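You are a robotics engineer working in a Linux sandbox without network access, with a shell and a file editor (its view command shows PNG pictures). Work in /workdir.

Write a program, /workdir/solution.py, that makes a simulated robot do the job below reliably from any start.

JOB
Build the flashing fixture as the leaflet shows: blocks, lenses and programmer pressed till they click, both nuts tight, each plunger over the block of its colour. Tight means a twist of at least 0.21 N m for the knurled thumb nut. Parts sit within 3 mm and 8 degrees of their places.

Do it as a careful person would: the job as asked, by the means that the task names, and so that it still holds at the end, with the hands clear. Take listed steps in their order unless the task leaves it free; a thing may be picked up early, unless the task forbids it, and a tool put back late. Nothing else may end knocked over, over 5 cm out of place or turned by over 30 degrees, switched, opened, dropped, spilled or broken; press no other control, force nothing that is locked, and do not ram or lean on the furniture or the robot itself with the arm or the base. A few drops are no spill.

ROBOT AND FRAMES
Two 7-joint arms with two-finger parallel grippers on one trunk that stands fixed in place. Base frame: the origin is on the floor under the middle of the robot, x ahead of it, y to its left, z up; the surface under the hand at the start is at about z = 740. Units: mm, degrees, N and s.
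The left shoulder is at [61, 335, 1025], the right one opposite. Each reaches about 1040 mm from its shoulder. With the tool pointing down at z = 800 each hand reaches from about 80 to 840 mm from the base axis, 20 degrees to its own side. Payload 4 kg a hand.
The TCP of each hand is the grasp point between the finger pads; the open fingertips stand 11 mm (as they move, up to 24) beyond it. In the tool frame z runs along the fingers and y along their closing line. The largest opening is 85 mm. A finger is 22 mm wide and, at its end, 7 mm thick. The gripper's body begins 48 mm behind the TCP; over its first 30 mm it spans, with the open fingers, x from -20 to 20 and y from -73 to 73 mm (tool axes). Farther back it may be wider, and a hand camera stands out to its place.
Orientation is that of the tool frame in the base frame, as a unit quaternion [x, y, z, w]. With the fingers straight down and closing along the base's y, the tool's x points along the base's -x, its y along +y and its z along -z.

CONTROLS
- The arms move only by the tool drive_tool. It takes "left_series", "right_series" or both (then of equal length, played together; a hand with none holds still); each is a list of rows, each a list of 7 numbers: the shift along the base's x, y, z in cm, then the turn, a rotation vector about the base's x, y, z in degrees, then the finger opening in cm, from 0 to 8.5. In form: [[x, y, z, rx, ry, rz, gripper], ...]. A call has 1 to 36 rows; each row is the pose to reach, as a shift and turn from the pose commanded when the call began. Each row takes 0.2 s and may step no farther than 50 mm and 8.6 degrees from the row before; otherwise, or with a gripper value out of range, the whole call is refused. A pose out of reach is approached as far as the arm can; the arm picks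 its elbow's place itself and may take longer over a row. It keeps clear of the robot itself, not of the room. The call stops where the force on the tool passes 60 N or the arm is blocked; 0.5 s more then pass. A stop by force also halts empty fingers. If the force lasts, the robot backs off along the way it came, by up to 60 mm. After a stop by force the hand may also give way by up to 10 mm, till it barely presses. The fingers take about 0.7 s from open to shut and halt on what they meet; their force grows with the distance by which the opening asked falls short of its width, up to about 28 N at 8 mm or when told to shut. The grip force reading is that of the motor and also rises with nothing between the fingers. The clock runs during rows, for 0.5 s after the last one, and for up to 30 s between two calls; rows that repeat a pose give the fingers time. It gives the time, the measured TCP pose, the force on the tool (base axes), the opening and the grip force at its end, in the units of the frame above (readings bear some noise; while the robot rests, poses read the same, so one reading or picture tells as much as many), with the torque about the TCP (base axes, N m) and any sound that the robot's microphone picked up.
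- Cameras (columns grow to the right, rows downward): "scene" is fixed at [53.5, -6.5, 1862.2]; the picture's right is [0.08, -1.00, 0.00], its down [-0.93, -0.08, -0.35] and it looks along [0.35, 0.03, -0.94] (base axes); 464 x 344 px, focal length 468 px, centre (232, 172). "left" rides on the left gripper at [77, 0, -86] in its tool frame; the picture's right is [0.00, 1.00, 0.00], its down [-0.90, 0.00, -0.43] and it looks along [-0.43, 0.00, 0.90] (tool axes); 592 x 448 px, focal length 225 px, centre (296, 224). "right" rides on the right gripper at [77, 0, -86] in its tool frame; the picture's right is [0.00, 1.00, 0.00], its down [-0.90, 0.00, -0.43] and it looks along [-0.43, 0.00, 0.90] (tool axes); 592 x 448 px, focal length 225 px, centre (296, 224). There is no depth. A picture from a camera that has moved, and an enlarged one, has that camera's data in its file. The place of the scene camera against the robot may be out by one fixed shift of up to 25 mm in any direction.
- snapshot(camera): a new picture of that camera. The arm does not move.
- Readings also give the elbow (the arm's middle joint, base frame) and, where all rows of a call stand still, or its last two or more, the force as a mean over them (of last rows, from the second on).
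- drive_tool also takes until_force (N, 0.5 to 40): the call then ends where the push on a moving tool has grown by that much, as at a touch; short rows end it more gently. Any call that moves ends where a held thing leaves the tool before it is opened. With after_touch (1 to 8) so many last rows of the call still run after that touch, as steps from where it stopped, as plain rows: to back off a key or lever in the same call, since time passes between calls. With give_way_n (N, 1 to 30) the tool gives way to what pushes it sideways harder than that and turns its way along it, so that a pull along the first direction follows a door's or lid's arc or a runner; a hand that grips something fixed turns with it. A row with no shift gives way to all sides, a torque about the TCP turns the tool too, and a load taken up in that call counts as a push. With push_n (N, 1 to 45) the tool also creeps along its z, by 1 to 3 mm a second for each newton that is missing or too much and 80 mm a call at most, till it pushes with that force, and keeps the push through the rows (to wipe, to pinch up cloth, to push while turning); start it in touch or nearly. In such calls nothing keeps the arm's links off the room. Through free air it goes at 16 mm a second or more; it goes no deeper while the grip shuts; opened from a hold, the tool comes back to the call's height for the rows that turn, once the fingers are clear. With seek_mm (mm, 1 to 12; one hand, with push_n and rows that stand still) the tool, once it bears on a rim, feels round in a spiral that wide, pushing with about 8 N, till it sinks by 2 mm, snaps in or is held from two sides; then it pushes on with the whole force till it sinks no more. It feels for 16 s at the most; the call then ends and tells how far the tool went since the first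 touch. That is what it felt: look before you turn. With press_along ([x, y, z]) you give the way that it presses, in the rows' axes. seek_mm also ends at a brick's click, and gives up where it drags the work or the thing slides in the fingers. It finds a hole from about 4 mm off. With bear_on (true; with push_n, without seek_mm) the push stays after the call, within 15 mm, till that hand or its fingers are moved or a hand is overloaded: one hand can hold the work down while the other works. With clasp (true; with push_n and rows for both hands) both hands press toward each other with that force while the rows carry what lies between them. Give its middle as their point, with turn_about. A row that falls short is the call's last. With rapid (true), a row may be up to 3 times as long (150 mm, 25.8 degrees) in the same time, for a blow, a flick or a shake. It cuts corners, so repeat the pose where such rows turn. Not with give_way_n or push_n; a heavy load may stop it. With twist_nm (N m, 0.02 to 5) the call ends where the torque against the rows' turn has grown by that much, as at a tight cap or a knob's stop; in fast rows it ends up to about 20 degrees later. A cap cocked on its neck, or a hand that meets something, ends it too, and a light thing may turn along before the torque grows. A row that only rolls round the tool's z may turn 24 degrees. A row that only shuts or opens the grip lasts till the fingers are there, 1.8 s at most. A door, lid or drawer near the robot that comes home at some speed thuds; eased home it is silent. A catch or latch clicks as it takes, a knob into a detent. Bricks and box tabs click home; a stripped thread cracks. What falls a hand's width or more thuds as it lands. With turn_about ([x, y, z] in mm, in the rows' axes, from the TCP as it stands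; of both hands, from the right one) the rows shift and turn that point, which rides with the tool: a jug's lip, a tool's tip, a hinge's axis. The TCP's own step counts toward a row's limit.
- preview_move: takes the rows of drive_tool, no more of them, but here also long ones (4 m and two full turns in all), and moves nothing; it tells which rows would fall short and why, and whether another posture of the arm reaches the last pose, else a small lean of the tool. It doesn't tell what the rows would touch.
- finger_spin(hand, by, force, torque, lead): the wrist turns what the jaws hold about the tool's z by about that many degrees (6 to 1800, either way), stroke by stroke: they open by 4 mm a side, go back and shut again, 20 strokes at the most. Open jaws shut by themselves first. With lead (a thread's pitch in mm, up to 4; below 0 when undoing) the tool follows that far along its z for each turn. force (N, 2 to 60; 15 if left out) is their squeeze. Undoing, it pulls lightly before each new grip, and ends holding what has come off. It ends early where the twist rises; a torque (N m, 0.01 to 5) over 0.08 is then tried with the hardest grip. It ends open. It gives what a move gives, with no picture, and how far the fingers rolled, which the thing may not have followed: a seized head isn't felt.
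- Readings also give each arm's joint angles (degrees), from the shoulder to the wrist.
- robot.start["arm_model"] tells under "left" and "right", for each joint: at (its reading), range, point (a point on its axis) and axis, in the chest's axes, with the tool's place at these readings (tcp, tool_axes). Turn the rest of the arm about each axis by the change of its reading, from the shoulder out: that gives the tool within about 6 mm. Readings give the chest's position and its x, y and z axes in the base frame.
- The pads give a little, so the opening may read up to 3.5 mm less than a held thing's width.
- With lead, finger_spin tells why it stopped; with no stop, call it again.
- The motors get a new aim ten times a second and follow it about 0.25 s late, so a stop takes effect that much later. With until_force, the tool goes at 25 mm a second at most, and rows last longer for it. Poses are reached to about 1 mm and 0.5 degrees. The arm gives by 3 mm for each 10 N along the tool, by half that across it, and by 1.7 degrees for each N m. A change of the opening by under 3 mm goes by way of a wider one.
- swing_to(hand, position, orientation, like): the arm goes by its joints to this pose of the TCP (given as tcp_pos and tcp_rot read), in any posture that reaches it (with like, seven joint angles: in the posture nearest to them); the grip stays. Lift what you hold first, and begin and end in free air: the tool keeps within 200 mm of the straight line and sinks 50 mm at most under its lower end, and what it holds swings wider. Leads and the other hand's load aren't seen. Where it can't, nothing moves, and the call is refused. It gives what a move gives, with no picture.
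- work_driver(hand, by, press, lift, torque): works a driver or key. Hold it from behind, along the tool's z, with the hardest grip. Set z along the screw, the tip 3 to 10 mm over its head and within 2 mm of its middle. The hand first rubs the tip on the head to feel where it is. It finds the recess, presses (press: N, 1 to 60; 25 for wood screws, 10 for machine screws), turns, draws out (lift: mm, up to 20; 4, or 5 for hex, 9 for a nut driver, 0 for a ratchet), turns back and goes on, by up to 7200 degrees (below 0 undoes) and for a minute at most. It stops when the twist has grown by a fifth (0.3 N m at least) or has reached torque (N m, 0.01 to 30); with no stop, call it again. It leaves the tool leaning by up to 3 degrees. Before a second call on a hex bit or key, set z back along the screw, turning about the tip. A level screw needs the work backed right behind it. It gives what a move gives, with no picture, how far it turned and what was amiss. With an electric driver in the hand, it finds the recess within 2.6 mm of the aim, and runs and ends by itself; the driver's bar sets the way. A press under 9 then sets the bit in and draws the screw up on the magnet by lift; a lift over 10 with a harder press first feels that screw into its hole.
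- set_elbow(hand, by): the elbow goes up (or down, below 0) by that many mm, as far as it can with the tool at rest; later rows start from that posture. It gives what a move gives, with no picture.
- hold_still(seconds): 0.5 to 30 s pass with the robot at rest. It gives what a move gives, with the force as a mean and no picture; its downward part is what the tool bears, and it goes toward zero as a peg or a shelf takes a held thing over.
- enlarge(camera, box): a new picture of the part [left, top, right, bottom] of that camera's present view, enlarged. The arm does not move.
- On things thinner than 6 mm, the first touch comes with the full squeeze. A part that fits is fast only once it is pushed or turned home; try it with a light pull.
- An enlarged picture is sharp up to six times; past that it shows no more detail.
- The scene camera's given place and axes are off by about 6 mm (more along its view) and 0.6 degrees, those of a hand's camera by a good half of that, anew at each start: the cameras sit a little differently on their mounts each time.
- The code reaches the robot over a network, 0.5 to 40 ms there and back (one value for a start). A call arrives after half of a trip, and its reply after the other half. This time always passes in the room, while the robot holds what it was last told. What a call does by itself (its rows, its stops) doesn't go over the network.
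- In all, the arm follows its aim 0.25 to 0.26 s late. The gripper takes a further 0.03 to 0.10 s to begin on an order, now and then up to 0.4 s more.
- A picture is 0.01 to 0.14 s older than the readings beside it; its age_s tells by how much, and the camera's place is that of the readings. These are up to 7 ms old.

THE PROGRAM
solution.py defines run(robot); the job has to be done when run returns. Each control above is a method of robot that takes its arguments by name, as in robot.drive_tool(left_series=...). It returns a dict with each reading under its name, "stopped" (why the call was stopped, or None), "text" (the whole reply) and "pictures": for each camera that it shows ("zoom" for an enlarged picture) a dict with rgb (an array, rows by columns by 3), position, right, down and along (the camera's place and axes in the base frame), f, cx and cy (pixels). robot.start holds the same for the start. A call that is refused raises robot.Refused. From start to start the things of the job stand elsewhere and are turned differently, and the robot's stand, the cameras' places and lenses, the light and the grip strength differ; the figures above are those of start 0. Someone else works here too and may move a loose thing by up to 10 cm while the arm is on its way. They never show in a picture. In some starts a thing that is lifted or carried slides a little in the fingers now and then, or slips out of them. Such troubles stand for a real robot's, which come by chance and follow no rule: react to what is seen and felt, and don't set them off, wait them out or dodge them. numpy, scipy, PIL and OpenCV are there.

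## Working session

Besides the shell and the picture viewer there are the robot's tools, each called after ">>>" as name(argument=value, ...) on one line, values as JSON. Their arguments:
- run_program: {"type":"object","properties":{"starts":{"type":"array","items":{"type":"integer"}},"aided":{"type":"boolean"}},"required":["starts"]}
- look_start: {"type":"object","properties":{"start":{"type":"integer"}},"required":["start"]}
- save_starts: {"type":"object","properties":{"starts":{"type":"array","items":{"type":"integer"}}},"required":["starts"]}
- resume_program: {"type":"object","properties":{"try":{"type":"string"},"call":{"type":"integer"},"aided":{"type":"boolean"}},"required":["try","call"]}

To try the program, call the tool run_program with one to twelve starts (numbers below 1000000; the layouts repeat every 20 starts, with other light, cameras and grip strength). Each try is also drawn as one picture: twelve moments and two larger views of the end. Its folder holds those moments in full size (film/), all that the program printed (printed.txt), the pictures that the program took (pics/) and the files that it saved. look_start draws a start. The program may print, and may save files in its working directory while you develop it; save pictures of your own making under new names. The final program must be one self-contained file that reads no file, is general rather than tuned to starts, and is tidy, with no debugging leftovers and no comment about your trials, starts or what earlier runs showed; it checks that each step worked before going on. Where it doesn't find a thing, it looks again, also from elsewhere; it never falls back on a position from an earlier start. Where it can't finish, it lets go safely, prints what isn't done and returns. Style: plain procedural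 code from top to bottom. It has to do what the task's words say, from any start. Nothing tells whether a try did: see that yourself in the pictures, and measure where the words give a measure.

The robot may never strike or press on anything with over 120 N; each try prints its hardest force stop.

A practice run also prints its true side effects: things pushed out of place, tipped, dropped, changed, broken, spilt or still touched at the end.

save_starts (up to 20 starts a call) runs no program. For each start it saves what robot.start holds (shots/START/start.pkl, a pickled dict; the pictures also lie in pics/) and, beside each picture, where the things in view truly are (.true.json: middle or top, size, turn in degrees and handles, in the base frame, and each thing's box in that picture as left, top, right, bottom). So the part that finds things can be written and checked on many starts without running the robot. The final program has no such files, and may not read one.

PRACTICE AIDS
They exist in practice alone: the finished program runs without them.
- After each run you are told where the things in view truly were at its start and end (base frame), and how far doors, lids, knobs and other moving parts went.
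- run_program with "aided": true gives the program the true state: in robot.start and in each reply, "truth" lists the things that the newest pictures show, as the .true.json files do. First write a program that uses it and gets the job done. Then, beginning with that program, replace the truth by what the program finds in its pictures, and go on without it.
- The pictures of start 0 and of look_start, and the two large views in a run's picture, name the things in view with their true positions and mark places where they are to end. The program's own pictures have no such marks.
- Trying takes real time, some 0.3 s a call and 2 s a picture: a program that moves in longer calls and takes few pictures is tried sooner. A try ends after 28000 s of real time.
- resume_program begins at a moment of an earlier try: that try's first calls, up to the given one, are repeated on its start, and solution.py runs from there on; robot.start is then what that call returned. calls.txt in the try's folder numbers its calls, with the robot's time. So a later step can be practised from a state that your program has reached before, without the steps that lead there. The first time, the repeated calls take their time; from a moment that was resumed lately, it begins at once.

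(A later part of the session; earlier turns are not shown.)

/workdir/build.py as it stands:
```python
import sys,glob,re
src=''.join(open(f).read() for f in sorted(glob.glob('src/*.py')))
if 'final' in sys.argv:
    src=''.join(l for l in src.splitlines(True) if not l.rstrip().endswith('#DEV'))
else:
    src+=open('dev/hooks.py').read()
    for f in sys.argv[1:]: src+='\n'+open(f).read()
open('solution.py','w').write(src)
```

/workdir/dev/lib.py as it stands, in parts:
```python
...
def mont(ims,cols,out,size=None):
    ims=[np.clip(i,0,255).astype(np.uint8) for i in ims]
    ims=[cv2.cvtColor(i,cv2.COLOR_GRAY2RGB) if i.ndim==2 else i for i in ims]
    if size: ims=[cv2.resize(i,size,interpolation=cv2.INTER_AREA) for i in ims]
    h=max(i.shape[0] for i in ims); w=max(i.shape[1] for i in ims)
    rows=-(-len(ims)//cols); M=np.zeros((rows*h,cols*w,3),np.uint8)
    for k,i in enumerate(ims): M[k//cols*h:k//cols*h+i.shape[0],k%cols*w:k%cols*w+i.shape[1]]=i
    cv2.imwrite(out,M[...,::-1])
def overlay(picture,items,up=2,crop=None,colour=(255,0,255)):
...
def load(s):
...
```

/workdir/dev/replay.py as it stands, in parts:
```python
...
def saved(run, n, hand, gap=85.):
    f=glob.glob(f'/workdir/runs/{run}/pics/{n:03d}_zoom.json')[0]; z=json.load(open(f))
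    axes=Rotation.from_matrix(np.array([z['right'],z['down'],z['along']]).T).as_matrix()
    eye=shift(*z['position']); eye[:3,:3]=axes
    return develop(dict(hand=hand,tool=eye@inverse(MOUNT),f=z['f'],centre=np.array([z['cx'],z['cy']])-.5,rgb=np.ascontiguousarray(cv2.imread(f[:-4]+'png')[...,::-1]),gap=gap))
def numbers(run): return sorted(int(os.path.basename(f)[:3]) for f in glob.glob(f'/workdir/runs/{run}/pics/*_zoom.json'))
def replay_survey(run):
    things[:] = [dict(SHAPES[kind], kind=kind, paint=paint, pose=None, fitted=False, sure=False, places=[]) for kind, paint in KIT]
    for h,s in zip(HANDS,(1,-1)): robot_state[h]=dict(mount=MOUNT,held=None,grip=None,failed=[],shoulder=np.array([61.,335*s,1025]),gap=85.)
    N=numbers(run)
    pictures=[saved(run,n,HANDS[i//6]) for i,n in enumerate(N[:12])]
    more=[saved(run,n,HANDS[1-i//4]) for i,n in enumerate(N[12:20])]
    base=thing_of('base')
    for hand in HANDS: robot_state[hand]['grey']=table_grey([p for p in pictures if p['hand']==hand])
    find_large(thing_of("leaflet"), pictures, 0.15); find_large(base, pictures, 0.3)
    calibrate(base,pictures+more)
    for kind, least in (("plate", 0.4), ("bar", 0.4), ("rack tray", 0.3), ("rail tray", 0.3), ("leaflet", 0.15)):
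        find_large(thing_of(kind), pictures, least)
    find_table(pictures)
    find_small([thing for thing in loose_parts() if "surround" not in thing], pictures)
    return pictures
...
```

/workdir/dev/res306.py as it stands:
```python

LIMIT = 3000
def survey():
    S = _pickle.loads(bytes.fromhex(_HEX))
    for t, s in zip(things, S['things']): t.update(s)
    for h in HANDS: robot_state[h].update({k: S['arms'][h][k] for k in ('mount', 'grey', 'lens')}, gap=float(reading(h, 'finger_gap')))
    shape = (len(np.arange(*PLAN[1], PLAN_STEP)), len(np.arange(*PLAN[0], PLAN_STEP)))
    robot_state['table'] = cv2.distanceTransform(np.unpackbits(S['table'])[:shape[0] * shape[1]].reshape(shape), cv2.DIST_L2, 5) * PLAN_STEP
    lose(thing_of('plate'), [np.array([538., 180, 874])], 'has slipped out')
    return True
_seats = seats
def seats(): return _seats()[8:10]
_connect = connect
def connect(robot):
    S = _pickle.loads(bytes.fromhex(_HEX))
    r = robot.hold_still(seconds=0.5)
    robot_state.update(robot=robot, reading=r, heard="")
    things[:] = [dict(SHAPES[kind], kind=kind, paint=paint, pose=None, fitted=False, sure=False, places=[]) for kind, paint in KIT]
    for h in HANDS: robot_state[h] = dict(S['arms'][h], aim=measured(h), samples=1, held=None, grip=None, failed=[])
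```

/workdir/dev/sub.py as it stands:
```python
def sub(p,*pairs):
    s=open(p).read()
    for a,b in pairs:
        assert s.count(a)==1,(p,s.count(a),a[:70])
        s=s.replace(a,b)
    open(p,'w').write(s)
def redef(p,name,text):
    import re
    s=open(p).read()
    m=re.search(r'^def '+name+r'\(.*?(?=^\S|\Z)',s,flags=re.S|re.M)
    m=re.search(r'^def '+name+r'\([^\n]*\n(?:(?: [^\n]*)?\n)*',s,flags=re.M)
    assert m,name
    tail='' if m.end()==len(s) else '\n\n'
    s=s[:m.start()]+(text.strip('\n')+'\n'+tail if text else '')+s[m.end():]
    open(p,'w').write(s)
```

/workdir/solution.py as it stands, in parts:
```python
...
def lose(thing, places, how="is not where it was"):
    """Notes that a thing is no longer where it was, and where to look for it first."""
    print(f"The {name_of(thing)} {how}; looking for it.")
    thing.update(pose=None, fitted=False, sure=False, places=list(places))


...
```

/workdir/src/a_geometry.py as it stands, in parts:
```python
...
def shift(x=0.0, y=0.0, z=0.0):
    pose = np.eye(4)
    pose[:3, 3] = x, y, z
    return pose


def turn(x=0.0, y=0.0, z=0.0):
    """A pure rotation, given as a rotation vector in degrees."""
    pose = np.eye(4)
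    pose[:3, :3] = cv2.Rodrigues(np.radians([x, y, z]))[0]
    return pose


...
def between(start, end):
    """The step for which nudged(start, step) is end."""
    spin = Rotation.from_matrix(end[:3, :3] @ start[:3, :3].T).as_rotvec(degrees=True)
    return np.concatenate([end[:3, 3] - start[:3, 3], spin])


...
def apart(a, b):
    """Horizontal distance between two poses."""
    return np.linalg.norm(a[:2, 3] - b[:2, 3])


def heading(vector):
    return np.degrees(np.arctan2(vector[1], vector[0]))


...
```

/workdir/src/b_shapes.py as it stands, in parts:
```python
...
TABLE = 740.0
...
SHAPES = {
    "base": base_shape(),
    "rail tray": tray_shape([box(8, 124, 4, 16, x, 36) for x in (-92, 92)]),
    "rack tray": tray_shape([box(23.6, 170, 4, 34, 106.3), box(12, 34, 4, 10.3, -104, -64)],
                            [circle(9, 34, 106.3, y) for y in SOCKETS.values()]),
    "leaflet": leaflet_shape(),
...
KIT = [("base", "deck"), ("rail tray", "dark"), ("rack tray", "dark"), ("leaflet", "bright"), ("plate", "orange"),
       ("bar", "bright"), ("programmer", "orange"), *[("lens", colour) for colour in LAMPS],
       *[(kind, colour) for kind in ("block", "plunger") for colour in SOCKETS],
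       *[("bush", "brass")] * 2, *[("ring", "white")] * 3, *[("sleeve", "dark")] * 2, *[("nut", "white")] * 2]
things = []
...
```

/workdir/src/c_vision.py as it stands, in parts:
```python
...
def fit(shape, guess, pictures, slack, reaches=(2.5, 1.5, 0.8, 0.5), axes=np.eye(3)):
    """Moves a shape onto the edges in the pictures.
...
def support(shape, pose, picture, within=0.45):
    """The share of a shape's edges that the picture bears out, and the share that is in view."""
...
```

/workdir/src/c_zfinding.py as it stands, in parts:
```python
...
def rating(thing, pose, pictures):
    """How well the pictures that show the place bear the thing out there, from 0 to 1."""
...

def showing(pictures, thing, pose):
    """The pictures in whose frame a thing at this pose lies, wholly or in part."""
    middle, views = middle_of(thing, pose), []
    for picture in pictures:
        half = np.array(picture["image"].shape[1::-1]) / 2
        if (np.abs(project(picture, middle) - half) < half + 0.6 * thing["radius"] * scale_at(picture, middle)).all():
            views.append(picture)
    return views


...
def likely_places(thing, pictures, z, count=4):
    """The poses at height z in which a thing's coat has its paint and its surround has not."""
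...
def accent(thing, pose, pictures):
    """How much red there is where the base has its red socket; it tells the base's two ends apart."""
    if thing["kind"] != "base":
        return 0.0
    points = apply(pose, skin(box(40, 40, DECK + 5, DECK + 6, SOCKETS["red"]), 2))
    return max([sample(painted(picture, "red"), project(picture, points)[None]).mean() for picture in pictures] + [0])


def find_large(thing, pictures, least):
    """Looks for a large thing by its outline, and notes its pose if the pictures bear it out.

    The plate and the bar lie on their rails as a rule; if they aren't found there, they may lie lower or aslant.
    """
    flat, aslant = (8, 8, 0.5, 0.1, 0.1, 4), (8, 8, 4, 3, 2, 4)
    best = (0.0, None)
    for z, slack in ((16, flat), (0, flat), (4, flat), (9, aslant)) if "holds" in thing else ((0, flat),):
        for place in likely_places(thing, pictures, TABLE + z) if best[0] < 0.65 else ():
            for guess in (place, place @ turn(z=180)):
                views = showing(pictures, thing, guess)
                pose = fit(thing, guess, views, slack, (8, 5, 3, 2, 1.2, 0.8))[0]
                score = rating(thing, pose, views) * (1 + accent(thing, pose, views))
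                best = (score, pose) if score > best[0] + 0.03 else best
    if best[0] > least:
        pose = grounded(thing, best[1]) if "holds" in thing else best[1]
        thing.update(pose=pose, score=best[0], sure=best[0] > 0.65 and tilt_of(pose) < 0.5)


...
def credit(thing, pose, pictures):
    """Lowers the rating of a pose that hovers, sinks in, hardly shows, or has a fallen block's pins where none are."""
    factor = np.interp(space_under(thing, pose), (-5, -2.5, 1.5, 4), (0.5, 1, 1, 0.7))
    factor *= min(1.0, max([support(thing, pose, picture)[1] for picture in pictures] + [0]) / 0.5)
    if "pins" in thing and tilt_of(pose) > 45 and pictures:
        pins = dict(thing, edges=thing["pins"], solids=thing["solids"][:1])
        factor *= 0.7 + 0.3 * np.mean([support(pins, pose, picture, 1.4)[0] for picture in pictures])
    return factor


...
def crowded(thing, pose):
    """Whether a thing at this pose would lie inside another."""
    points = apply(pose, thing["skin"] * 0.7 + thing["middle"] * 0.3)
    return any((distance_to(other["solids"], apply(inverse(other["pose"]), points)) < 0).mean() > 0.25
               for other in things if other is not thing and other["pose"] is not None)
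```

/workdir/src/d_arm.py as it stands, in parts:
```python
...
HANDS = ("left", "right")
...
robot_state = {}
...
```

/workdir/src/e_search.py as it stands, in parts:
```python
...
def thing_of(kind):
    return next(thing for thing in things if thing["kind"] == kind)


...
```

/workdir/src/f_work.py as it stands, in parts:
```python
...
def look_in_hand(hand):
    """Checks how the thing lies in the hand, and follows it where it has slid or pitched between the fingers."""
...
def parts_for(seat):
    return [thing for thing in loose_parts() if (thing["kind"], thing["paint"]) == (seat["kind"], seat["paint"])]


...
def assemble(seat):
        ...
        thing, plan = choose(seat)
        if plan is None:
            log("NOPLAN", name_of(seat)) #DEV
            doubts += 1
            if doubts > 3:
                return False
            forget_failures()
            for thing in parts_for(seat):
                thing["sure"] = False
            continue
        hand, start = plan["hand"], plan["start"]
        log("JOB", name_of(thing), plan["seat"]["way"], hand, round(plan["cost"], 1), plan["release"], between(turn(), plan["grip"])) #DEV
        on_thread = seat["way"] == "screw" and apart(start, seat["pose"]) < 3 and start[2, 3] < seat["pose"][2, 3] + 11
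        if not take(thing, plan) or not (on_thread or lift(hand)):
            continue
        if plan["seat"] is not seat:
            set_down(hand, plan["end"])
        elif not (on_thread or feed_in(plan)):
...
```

View /workdir/b.png

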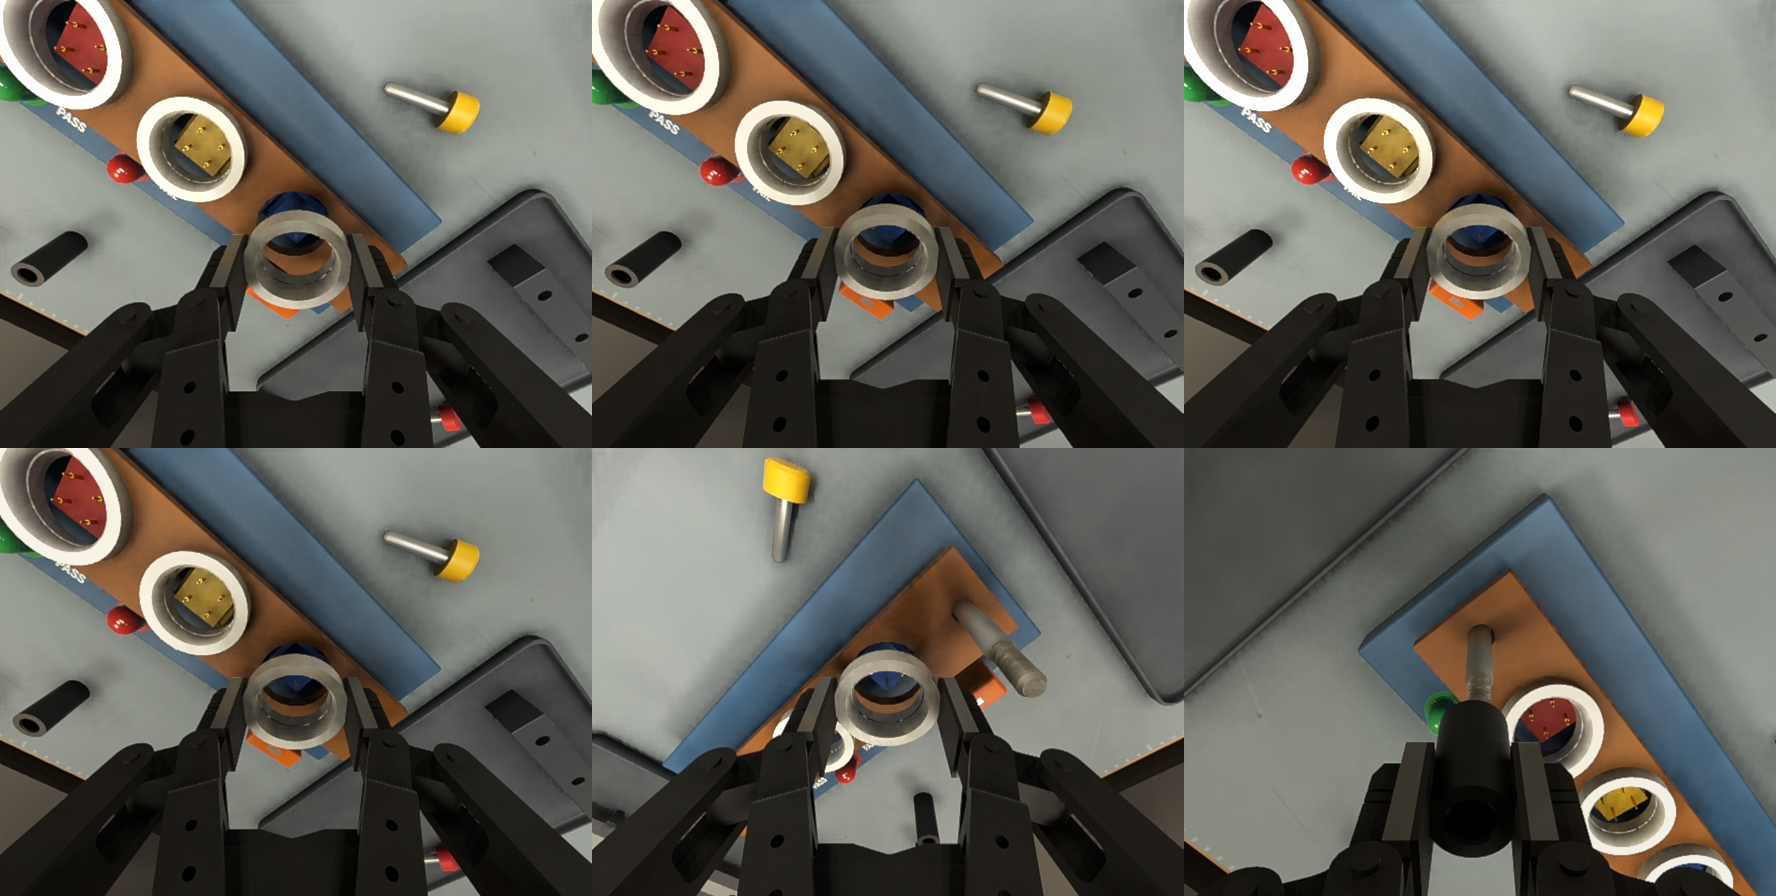

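```bash
cd /workdir; export OMP_NUM_THREADS=1 OPENBLAS_NUM_THREADS=1
cat > dev/t528b.py <<'E'
exec(open('/workdir/dev/replay.py').read())
R='027_start528'
T,rs=pickle.load(open('/tmp/s528.pkl','rb')); robot_state.update(rs)
things[:] = [dict(SHAPES[kind], kind=kind, paint=paint, **t) for (kind, paint),t in zip(KIT,T)]
N=numbers(R); pictures=[saved(R,n,HANDS[i//6]) for i,n in enumerate(N[:12])]
bar=thing_of('bar')
for t in things:
    if t['kind'] not in ('base','leaflet','plate'): t['pose']=None
for place in likely_places(bar,pictures,TABLE+16):
    views=showing(pictures,bar,place)
    pose=fit(bar,place,views,(8,8,.5,.1,.1,4),(8,5,3,2,1.2,.8))[0]
    print(pose[:3,3],rating(bar,pose,views),[np.round(support(bar,pose,v),2).tolist() for v in views],crowded(bar,pose))
E
python3 dev/t528b.py; grep -n "def support" -A22 src/c_vision.py;  grep -n "def in_view" -B22 -A14 src/c_vision.py; grep -n "def drawn" -A25 src/c_vision.py; ls -d runs/02*/pics.pkl runs/01*/pics.pkl | wc -l; ls dev
```

```text
[457.66 407.11 755.8 ] 0.7061009045617052 [[0.77, 0.66], [0.99, 0.61], [0.99, 0.9], [1.0, 0.92]] False
[851.94 433.97 756.  ] 0.9034759757220935 [[0.96, 0.31], [0.52, 0.03]] True
[395.57 407.21 755.81] 0.5412286027017627 [[0.54, 0.91], [0.72, 0.81], [0.83, 0.67], [0.86, 0.67]] False
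[519.79 407.02 755.81] 0.4172398409349559 [[0.6, 0.45], [0.79, 0.4], [0.63, 1.0], [0.65, 1.0], [0.08, 0.26]] False
144:def support(shape, pose, picture, within=0.45):
145-    """The share of a shape's edges that the picture bears out, and the share that is in view."""
146-    _, pixels, normals, share = drawn(shape, pose, picture)
147-    if len(pixels) < 8:
148-        return 0.0, 0.0
149-    limit = max(1.0, within * scale_at(picture, pose[:3, 3]))
150-    offset, contrast = edge_offsets(picture, pixels, normals, limit)
151-    strength = np.clip((contrast - picture["grain"]) / 12, 0, 1)
152-    return float(np.mean(strength * (np.abs(offset) < limit))), share
23-def scale_at(picture, point):
24-    """Pixels to a millimetre at a point."""
25-    return picture["f"] / max((point - picture["eye"][:3, 3]) @ picture["eye"][:3, 2], 1.0)
26-
27-
28-def middle_of(thing, pose=None):
29-    return apply(thing["pose"] if pose is None else pose, thing["middle"])
30-
31-
32-def in_sight(eye, points, subject, screens=()):
33-    """Whether each point can be seen from the eye, past the screens and all things but the subject."""
34-    screens = [*screens] + [(thing["solids"], thing["pose"], middle_of(thing), thing["radius"])
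35-                            for thing in things if thing is not subject and thing["pose"] is not None]
36-    seen, rays = np.ones(len(points), bool), unit(points - eye)
37-    for solids, pose, middle, radius in screens:
38-        near = seen & (((middle - eye) ** 2).sum() - (rays @ (middle - eye)) ** 2 < radius ** 2)
39-        if near.any():
40-            back = inverse(pose)
41-            seen[near] = ~hidden_by(solids, apply(back, eye), apply(back, points[near]), -0.4)
42-    return seen
43-
44-
45:def in_view(picture, points, subject=None):
46-    """Whether each point lies in the picture, hidden neither by the hand nor by any thing but the subject."""
47-    pixels = project(picture, points)
48-    seen = ((pixels > 3) & (pixels < np.array(picture["image"].shape[1::-1]) - 4)).all(1)
49-    fingers = (finger_solids(picture["gap"]), picture["tool"], picture["tool"][:3, 3], 90)
50-    seen[seen] = in_sight(picture["eye"][:3, 3], points[seen], subject, [fingers])
51-    return seen
52-
53-
54-def outline(shape, eye):
55-    """The edges of a shape that show from the eye, all in the shape's own frame."""
56-    edges = [shape["edges"]]
57-    for x, y, z, r, _, half, _ in shape["barrels"]:
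58-        away = np.hypot(eye[0] - x, eye[1] - y)
59-        for side in (-1, 1) if away > 1.5 * r else ():
76:def drawn(shape, pose, picture):
77-    """Where a shape's edges should show: their points, pixels and normals, and the share in view."""
78-    edges = outline(shape, apply(inverse(pose), picture["eye"][:3, 3]))
79-    points = apply(pose, edges[:, :3])
80-    pixels = project(picture, points)
81-    along = project(picture, points + 0.1 * edges[:, 3:] @ pose[:3, :3].T) - pixels
82-    useful = np.linalg.norm(along, axis=1) > 0.025 * scale_at(picture, pose[:3, 3])
83-    keep = useful & in_view(picture, points, shape)
84-    return points[keep], pixels[keep], unit(along[keep])[:, ::-1] * (1, -1), keep.sum() / max(useful.sum(), 1)
85-
86-
87-def edge_offsets(picture, pixels, normals, reach):
88-    """How far along each normal the likeliest edge lies, within reach pixels, and its contrast."""
89-    steps = np.arange(-np.ceil(reach) - 1.5, np.ceil(reach) + 1.6, 0.5)
90-    profile = sample(picture["image"], pixels[:, None] + steps[:, None] * normals[:, None])
91-    slope = np.linalg.norm(profile[:, 4:] - profile[:, :-4], axis=2)
92-    steps = steps[3:-3]
93-    left, middle, right = slope[:, :-2], slope[:, 1:-1], slope[:, 2:]
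94-    peaks = (middle >= left) & (middle >= right)
95-    best = np.argmax(peaks * np.sqrt(middle) * np.exp(-(steps / reach) ** 2), axis=1)
96-    left, middle, right, peaks = (a[np.arange(len(best)), best] for a in (left, middle, right, peaks))
97-    fine = 0.25 * (right - left) / np.maximum(2 * middle - left - right, 1e-3)
98-    return steps[best] + np.clip(fine, -0.25, 0.25), middle * peaks
99-
100-
101-def pull_on(picture, points, normals):
88
all.pkl
all_old.pkl
cal.pkl
cal0.py
cal1.py
cal2.py
calls.sh
dims.py
drop.py
e1.py
e10.py
e2.py
e3.py
e4.py
e5.py
e6.py
e7.py
e8.py
e9.py
ends.py
final_v1.py
final_v2.py
h2.py
h3.py
h4.py
hooks.py
jam.py
joints.py
known_BIG306.py
large.pkl
last_solution.py
lib.py
lint.py
m1.py
meas.py
p1.py
p10.py
p11.py
p12.py
p13.py
p14.py
p15.py
p16.py
p17.py
p18.py
p2.py
p3.py
p4.py
p5.py
p6.py
p7.py
p8.py
p9.py
probe.py
refine.py
replay.py
res306.py
show.sh
src_old1
src_old2
src_old3
src_old4
src_old5
sub.py
t520.py
t520b.py
t520c.py
t528.py
t528b.py
t_1.py
t_2.py
t_close.py
t_survey.py
v1.py
v2.py
v3.py
x0.py
```

```bash
cd /workdir; export OMP_NUM_THREADS=1 OPENBLAS_NUM_THREADS=1
python3 - <<'E'
exec(open('dev/sub.py').read())
sub('src/c_zfinding.py',
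('''                score = rating(thing, pose, views) * (1 + accent(thing, pose, views))
''','''                score = rating(thing, pose, views) * (1 + accent(thing, pose, views))
                if "holds" in thing:
                    score *= visibility(thing, pose, views) * (not crowded(thing, pose))
'''),
('''def showing(pictures, thing, pose):''','''def visibility(thing, pose, pictures):
    """1 if a picture shows half of a thing's edges or more; less if none does."""
    return min(1.0, max([support(thing, pose, picture)[1] for picture in pictures] + [0]) / 0.5)


def showing(pictures, thing, pose):'''),
('''    factor *= min(1.0, max([support(thing, pose, picture)[1] for picture in pictures] + [0]) / 0.5)
''','''    factor *= visibility(thing, pose, pictures)
'''))
sub('src/f_work.py',
('''                thing["sure"] = False
            continue''','''                thing.update(sure=False, pose=thing["pose"] if doubts < 3 else None)
            continue'''))
E
cat > dev/mkres.py <<'E'
exec(open('/workdir/dev/replay.py').read())
run,pkl,first,last=sys.argv[1],sys.argv[2],int(sys.argv[3]),int(sys.argv[4])
T,rs=pickle.load(open(pkl,'rb')); robot_state.update(rs)
things[:] = [dict(SHAPES[kind], kind=kind, paint=paint, **t) for (kind, paint),t in zip(KIT,T)]
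keep=[np.array(eval(a)) for a in sys.argv[5:]]
for seat in seats()[:first]:
    c=parts_for(seat); t=max(c,key=lambda t:min([np.linalg.norm(t['pose'][:2,3]-k) for k in keep]))
    t.update(pose=seat['host']['pose']@seat['place'],fitted=True)
arms={}
for h in HANDS:
    j=json.load(open(f'/workdir/runs/{run}/pics/000_{h}.json'))
    arms[h]=dict(mount=rs[h]['mount'],grey=rs[h]['grey'],shoulder=rs[h]['shoulder'],gap=55.,lens=(j['f'],np.array([592.,448])))
S=dict(things=[{k:t[k] for k in ('pose','fitted','sure','places','score') if k in t} for t in things],arms=arms,table=np.packbits(robot_state['table']>0))
import zlib
src=open('/workdir/dev/res306.py').read().replace("    lose(thing_of('plate'), [np.array([538., 180, 874])], 'has slipped out')\n","").replace('[8:10]',f'[{first}:{last}]').replace('bytes.fromhex(_HEX)','__import__("zlib").decompress(bytes.fromhex(_HEX))')
open('/workdir/dev/known_BIGres.py','w').write(f"_HEX='{zlib.compress(pickle.dumps(S)).hex()}'\n"+src)
E
python3 dev/mkres.py 027_start520 /tmp/s520.pkl 11 12 "(562,-112)"; python3 build.py dev/known_BIGres.py; python3 -c "import ast;ast.parse(open('solution.py').read())"; rm -f /tmp/x
```

```text
(no output)
```

>>> resume_program(try="027_start520", call=311, aided=true)

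```text
start 520: the program ran to its end; ended at 613 s after 27 calls; force stops 0; side effects: none; picture: runs/028_start520/film.png
truly, at the start (base frame, mm): blue fixture base middle [440.0, 30.0, 798.0], turned -90.0 degrees; brown nest plate middle [405.0, 387.0, 760.0], turned 0.0 degrees; silver bridge bar middle [405.0, 317.0, 761.0], turned 0.0 degrees; short brass bush middle [380.0, 495.0, 748.0], turned 174.0 degrees; long black sleeve middle [227.0, 119.0, 760.0], turned 140.0 degrees; short brass bush middle [292.0, 112.0, 748.0], turned 152.0 degrees; long black sleeve middle [289.0, 66.0, 760.0], turned 140.0 degrees; white nest ring middle [297.0, -96.0, 748.0], turned -105.0 degrees; red plunger middle [349.0, -319.0, 752.0], turned 75.0 degrees; white nest ring middle [562.0, -113.0, 748.0], turned 82.0 degrees; yellow plunger middle [537.0, -46.0, 748.0], turned 24.0 degrees; white nest ring middle [592.0, -360.0, 748.0], turned -139.0 degrees; blue plunger middle [260.0, -315.0, 756.0], turned 42.0 degrees; knurled thumb nut middle [232.0, -380.0, 747.0], turned -69.0 degrees; knurled thumb nut middle [270.0, -456.0, 747.0], turned -136.0 degrees; red probe block middle [344.0, -207.0, 756.0], turned 68.0 degrees
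truly, at the end (base frame, mm): blue fixture base middle [440.0, 30.0, 798.0], turned -90.0 degrees; brown nest plate middle [439.0, 30.0, 784.0], turned -90.0 degrees; silver bridge bar middle [405.0, 317.0, 761.0], turned 0.0 degrees; short brass bush middle [440.0, -85.0, 772.0], turned 82.0 degrees; long black sleeve middle [227.0, 119.0, 760.0], turned 140.0 degrees; short brass bush middle [440.0, 145.0, 772.0], turned 159.0 degrees; long black sleeve middle [289.0, 66.0, 760.0], turned 140.0 degrees; white nest ring middle [439.0, 31.0, 789.0], turned -72.0 degrees; red plunger middle [349.0, -319.0, 752.0], turned 75.0 degrees; white nest ring middle [440.0, -31.0, 789.0], turned 70.0 degrees; yellow plunger middle [537.0, -46.0, 748.0], turned 24.0 degrees; white nest ring middle [440.0, 93.0, 789.0], turned -88.0 degrees; blue plunger middle [260.0, -315.0, 756.0], turned 42.0 degrees; knurled thumb nut middle [232.0, -380.0, 747.0], turned -69.0 degrees; knurled thumb nut middle [270.0, -456.0, 747.0], turned -136.0 degrees; red probe block middle [440.0, 92.0, 777.0], turned 90.0 degrees
The fixture is built.
```

```bash
cd /workdir; cut -c1-330 runs/028_start520/log.txt; for r in 018_start118 020_start119; do grep -n "HOME False" -B28 runs/$r/log.txt | grep -E "JOB|FEED|SEEK|HOME|HAND|HOST" | cut -c1-220 | head -24; done
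```

```text
DONE 19 call 0 clock 568.4 MB 87
JOB ring slide right 1.8 0.0 [   0.      0.     30.12   -0.   -180.     -0.  ]
  #1 575.5 [746] drive {'left_series': 27} [323.0, 722.7, 1075.0] F[-0.2, 0.8, 0.0] T0.01 g55.2/0.0 j[-43, 23, 20, 74, -7, 85, 6]
  #2 581.1 [751] drive {'right_series': 25} [564.3, -116.2, 833.4] F[0.4, -0.9, -0.5] T0.01 g63.9/0.0 j[33, 45, 18, 82, -15, 55, 45]
  pic 1 (call 4)
PICK ring [-0.06 -0.51 -0.01  0.   -0.   -0.02] 0.9576261600076597 T[ 0.6 -0.2  0. ] yaw -0.0/82.0 tilt 0.0/0
  #5 585.3 [756] drive {'right_series': 13, 'until_force': 6} [561.0, -112.0, 769.7] F[-0.6, 0.3, 0.3] T-0.02 g63.9/0.1 j[33, 50, 16, 85, -17, 47, 45]
  #6 586.6 [757] drive {'right_series': 2} [560.9, -112.1, 770.6] F[-0.7, 1.1, 1.0] T0.04 g47.7/33.2 j[32, 50, 16, 85, -17, 48, 46]
  pic 2 (call 8)
GRIP ring [-0.36  1.07  0.06  0.02  0.05  0.  ] 0.9396663308143616
  #9 589.0 [761] drive {'right_series': 4} [560.7, -113.5, 833.7] F[0.7, 1.1, -0.8] T-0.02 g47.7/33.6 j[34, 44, 18, 83, -16, 55, 45]
  #10 590.9 [764] drive {'right_series': 7} [439.6, -31.2, 832.2] F[0.4, 1.3, -0.2] T0.01 g47.2/32.0 j[52, 38, 22, 97, -19, 48, 17]
  pic 3 (call 12)
HAND ring [-0.   -0.02  0.05] 0.9194576740264893 T[ 0.  -1.2 -0.3] yaw -141.5/71.0 tilt 0.1/0
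  pic 4 (call 13)
HOST [-1.18 -0.83 -0.21] (0.720565915107727, np.float64(0.150278293135436)) T[-0.6 -0.2 -0.6] yaw -90.2/-90.0 tilt 0.2/0
HOST2 [0.14 0.17 0.2 ] (0.809293806552887, np.float64(0.43346007604562736)) T[ 0.5 -1.  -0.6] yaw -90.0/-90.0 tilt 0.2/0
  #14 592.8 [769] drive {'right_series': 1} [439.2, -31.7, 831.9] F[0.7, -0.3, 0.0] T0.01 g47.2/32.0 j[52, 38, 22, 97, -19, 48, 16]
  #15 593.7 [771] drive {'right_series': 2, 'until_force': 6} [439.5, -30.3, 822.8] F[-0.3, 0.4, -0.3] T0.01 g47.2/32.3 j[52, 39, 22, 97, -19, 47, 16]
ENTER [ 0.25  0.68 -0.25  0.03 -0.07 -0.11]
  #16 596.2 [776] drive {'right_series': 13, 'until_force': 7} [439.7, -28.2, 818.7] F[0.2, 0.0, 0.6] T-0.01 g47.2/32.7 j[52, 40, 22, 97, -19, 46, 16] stopped in row 10 (right hand): the force on the tool changed by as much as was asked; the commanded pose now lies on the row's line, as far along as the tool got
FEED 7.349640371269629 [0.2 0.  0.6]
  #17 597.7 [782] drive {'right_series': 9, 'until_force': 7} [439.7, -28.9, 818.4] F[-0.5, 0.3, 0.7] T0.02 g47.2/32.8 j[52, 40, 22, 97, -19, 46, 16] stopped in row 5 (right hand): the force on the tool changed by as much as was asked; the commanded pose now lies on the row's line, as far along as the tool got
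FEED 7.049640371269561 [-0.5  0.3  0.7]
  #18 601.6 [796] drive {'right_series': 2, 'push_n': 5, 'seek_mm': 3, 'press_along': [0, 0, -1]} [439.6, -31.0, 811.6] F[-0.5, -0.8, 0.0] T0.0 g47.2/32.0 j[52, 40, 21, 98, -19, 46, 16] the right tool went since the first touch: [-0.1, -2.3, -6.9] stopped in row 2 (right hand): it sank and bears again, or is held from two sides;
SEEK [ 0.32 -0.02  0.25 -0.22 -0.04 -0.21] [-0.5 -0.8  0. ] stopped in row 2 (right hand): it sank and bears again, or is held from two sides; the commanded pose is now the measured one
  #19 602.4 [798] drive {'right_series': 1, 'until_force': 8} [439.8, -30.9, 811.6] F[-0.7, -0.6, 4.4] T0.0 g47.2/32.3 j[52, 40, 21, 98, -19, 46, 16]
FEED 0.24964037126960648 [-0.7 -0.6  4.4]
HOME True [ 0.55  0.08  0.25 -0.29 -0.18 -0.21] [-0.7 -0.6  4.4]
  #20 603.5 [800] drive {'right_series': 3} [439.9, -31.1, 810.9] F[0.2, 0.4, -0.2] T-0.01 g55.5/0.2 j[52, 41, 21, 98, -19, 45, 16]
  #21 604.8 [801] drive {'right_series': 4} [440.7, -29.8, 876.6] F[0.4, 0.0, -0.4] T0.0 g55.5/0.0 j[53, 35, 23, 94, -16, 55, 13]
  pic 5 (call 23)
END ring [ 0.5   0.06 -0.35] [0.94 0.95 0.43 0.43] T[ 0.  -1.  -0.7] yaw -90.0/70.0 tilt 0.3/0
DONE 20 call 23 clock 605.8 MB 107
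  #24 611.9 [811] drive {'right_series': 27} [320.1, -725.6, 1073.9] F[-0.2, 0.4, -0.4] T-0.03 g55.5/0.1 j[-24, 28, 57, 75, -24, 89, 21]
  #25 612.6 [812] drive {'left_series': 1} [324.1, 722.2, 1074.4] F[0.5, -0.5, 0.4] T0.01 g55.2/0.1 j[-43, 23, 20, 74, -7, 85, 6]
  #26 613.3 [813] drive {'right_series': 1} [320.4, -725.5, 1073.6] F[-0.5, -0.8, -0.1] T0.0 g55.5/0.1 j[-24, 28, 57, 75, -24, 89, 22]
679-HAND red plunger [ 0.   -0.06  0.04] 0.6458576321601868 T[2.6 3.3 1.4] yaw -119.4/132.0 tilt 0.1/15
681-HOST [ 0.8  -0.62 -0.01] (0.7884615659713745, np.float64(0.04961832061068702)) T[ 0.3 -0.3  0.2] yaw -90.1/-90.0 tilt 0.0/0
682-HOST2 [ 0.03 -0.   -0.  ] (0.6649337410926819, np.float64(0.2268370607028754)) T[ 0.7 -0.1  0.2] yaw -90.3/-90.0 tilt 0.1/0
687-FEED 38.69549761043652 [0.5 0.4 1.1]
689-FEED 37.49549761043647 [0.9 0.5 0.8]
691-FEED 36.69549761043652 [ 0.3 -0.8  0.5]
693-SEEK [-3.15 -0.16 10.8  -0.51  0.91 -0.04] [ 0.2 -0.8  0.6] stopped in row 2 (right hand): it sank and bears again, or is held from two sides; the commanded pose is now the measured one
695-FEED 10.695497610436519 [-0.6  0.   2.3]
697-FEED 10.595497610436496 [-0.2 -1.3  1.6]
699-SEEK [ 2.69 -0.7  10.5  -0.07  0.15  0.27] [1.6 0.  4.9] None
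701-FEED 10.595497610436496 [ 2.  -0.7  2.5]
703-SEEK [ 0.4  -0.6  10.7  -0.1   0.31  0.16] [-1.4  1.4  4.7] None
704:HOME False [ 0.06 -1.33 10.7  -0.1   0.31  0.16] [-1.4  1.4  4.7]
53-JOB red block click right 3.8 -1.5 [   3.53    0.     34.51   -0.   -168.     -0.  ]
65-HAND red block [-0.    0.01 -0.16] 0.7970086932182312 T[-0.6 -0.2  0.1] yaw -90.0/90.0 tilt 0.3/0
67-HOST [-0.47  0.29 -0.01] (0.7197775840759277, np.float64(0.576961271102284)) T[-0.1  0.2  0.1] yaw -90.0/-90.0 tilt 0.1/0
73:HOME False [-0.92  1.18  6.66  0.13  0.06  0.34] [-0.7  0.8  1.7]
```

```bash
cd /workdir; export OMP_NUM_THREADS=1 OPENBLAS_NUM_THREADS=1
cat > dev/t520d.py <<'E'
exec(open('/workdir/dev/replay.py').read())
def log(*a): print('   ',*a)
ims=[]
for R,pk,cases in (('027_start520','/tmp/s520.pkl',((359,363),(359,382),(359,423),(312,317))),('027_start528','/tmp/s528.pkl',((358,362),(358,381),(336,340)))):
    T,rs=pickle.load(open(pk,'rb')); robot_state.update(rs)
    things[:] = [dict(SHAPES[kind], kind=kind, paint=paint, **t) for (kind, paint),t in zip(KIT,T)]
    rings=[t['pose'] for t in things if t['kind']=='ring']
    for t in things:
        if t['kind'] in ('ring','bar'): t['pose']=None
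    ring=thing_of('ring'); hand='right'
    for a,b in cases:
        p=saved(R,a,hand,47.5); tool=p['tool']
        start=min(rings,key=lambda r:apart(r,tool)); start=shift(*tool[:2,3],start[2,3])@turn(z=heading(tool[:3,1])-90)
        pose=fit(ring,start,[p],(2,2,.1,.1,.1,.1),(2.5,1.5,.8,.5,.4))[0]; grip=inverse(tool)@pose; borne=support(ring,pose,p)[0]
        print(R,a,b,'grip',between(turn(),grip),borne)
        q=saved(R,b,hand,47.5)
        robot_state[hand].update(held=ring,grip=grip,width=48,borne=borne,aslant=False)
        look_at=lambda *x: q; measured=lambda h:q['tool']
        look_in_hand(hand)
        print('  old support',support(ring,q['tool']@grip,q)[0],'new',between(grip,robot_state[hand]['grip']),robot_state[hand]['borne'])
        if (a,b) in ((359,363),(358,362)):
            ims+=[overlay(p,[(ring,pose)],2,700),overlay(q,[(ring,q['tool']@grip)],2,700),overlay(q,[(ring,q['tool']@robot_state[hand]['grip'])],2,700)]
mont(ims,3,'b.png')
E
python3 dev/t520d.py
```

```text
027_start520 359 363 grip [  -0.2     1.1    29.52    0.   -179.92   -0.04] 0.9422113299369812
    HAND ring [-0.   -0.09 -0.29] 0.32066646218299866 None
    SLID [-0.04 -0.02 -5.5   0.02  0.06 -0.  ] 0.9184471410971894 None
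  old support 0.3183615207672119 new [-0.04 -0.02 -5.5   0.02  0.06 -0.  ] 0.9184471410971894
027_start520 359 382 grip [  -0.2     1.1    29.52    0.   -179.92   -0.04] 0.9422113299369812
    HAND ring [-0.   -0.06 -0.27] 0.3185650706291199 None
    SLID [-0.14 -0.03 -5.38  0.02 -0.09 -0.  ] 0.9153882442964452 None
  old support 0.3259583115577698 new [-0.14 -0.03 -5.38  0.02 -0.09 -0.  ] 0.9153882442964452
027_start520 359 423 grip [  -0.2     1.1    29.52    0.   -179.92   -0.04] 0.9422113299369812
    HAND ring [-0.   -0.03 -0.18] 0.3294033706188202 None
    SLID [ 0.1  -0.02 -5.6   0.01  0.3  -0.  ] 0.9187482135504783 None
  old support 0.32502254843711853 new [ 0.1  -0.02 -5.6   0.01  0.3  -0.  ] 0.9187482135504783
027_start520 312 317 grip [  -0.66    1.09   29.7     0.   -179.88   -0.13] 0.912592887878418
    HAND ring [-0.   -0.01  0.19] 0.9497995376586914 None
  old support 0.9532238245010376 new [0. 0. 0. 0. 0. 0.] 0.912592887878418
027_start528 358 362 grip [ -2.94   0.61  29.61  -0.   179.7    0.07] 0.9326082468032837
    HAND ring [-0.   -0.08 -0.41] 0.29055455327033997 None
    SLID [-0.37  0.05 -5.18 -0.    0.06 -0.  ] 0.8923140225857923 None
  old support 0.29306134581565857 new [-0.37  0.05 -5.18 -0.    0.06 -0.  ] 0.8923140225857923
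027_start528 358 381 grip [ -2.94   0.61  29.61  -0.   179.7    0.07] 0.9326082468032837
    HAND ring [ 0.   -0.12 -0.4 ] 0.2754747271537781 None
    SLID [-0.28  0.04 -5.26 -0.    0.18  0.  ] 0.8807492499854294 None
  old support 0.2584109306335449 new [-0.28  0.04 -5.26 -0.    0.18  0.  ] 0.8807492499854294
027_start528 336 340 grip [ -2.34   0.16  29.99  -0.   179.92   0.05] 0.5259875059127808
    HAND ring [ 0.   -0.16 -0.06] 0.4263542592525482 None
  old support 0.43144017457962036 new [0. 0. 0. 0. 0. 0.] 0.5259875059127808
```

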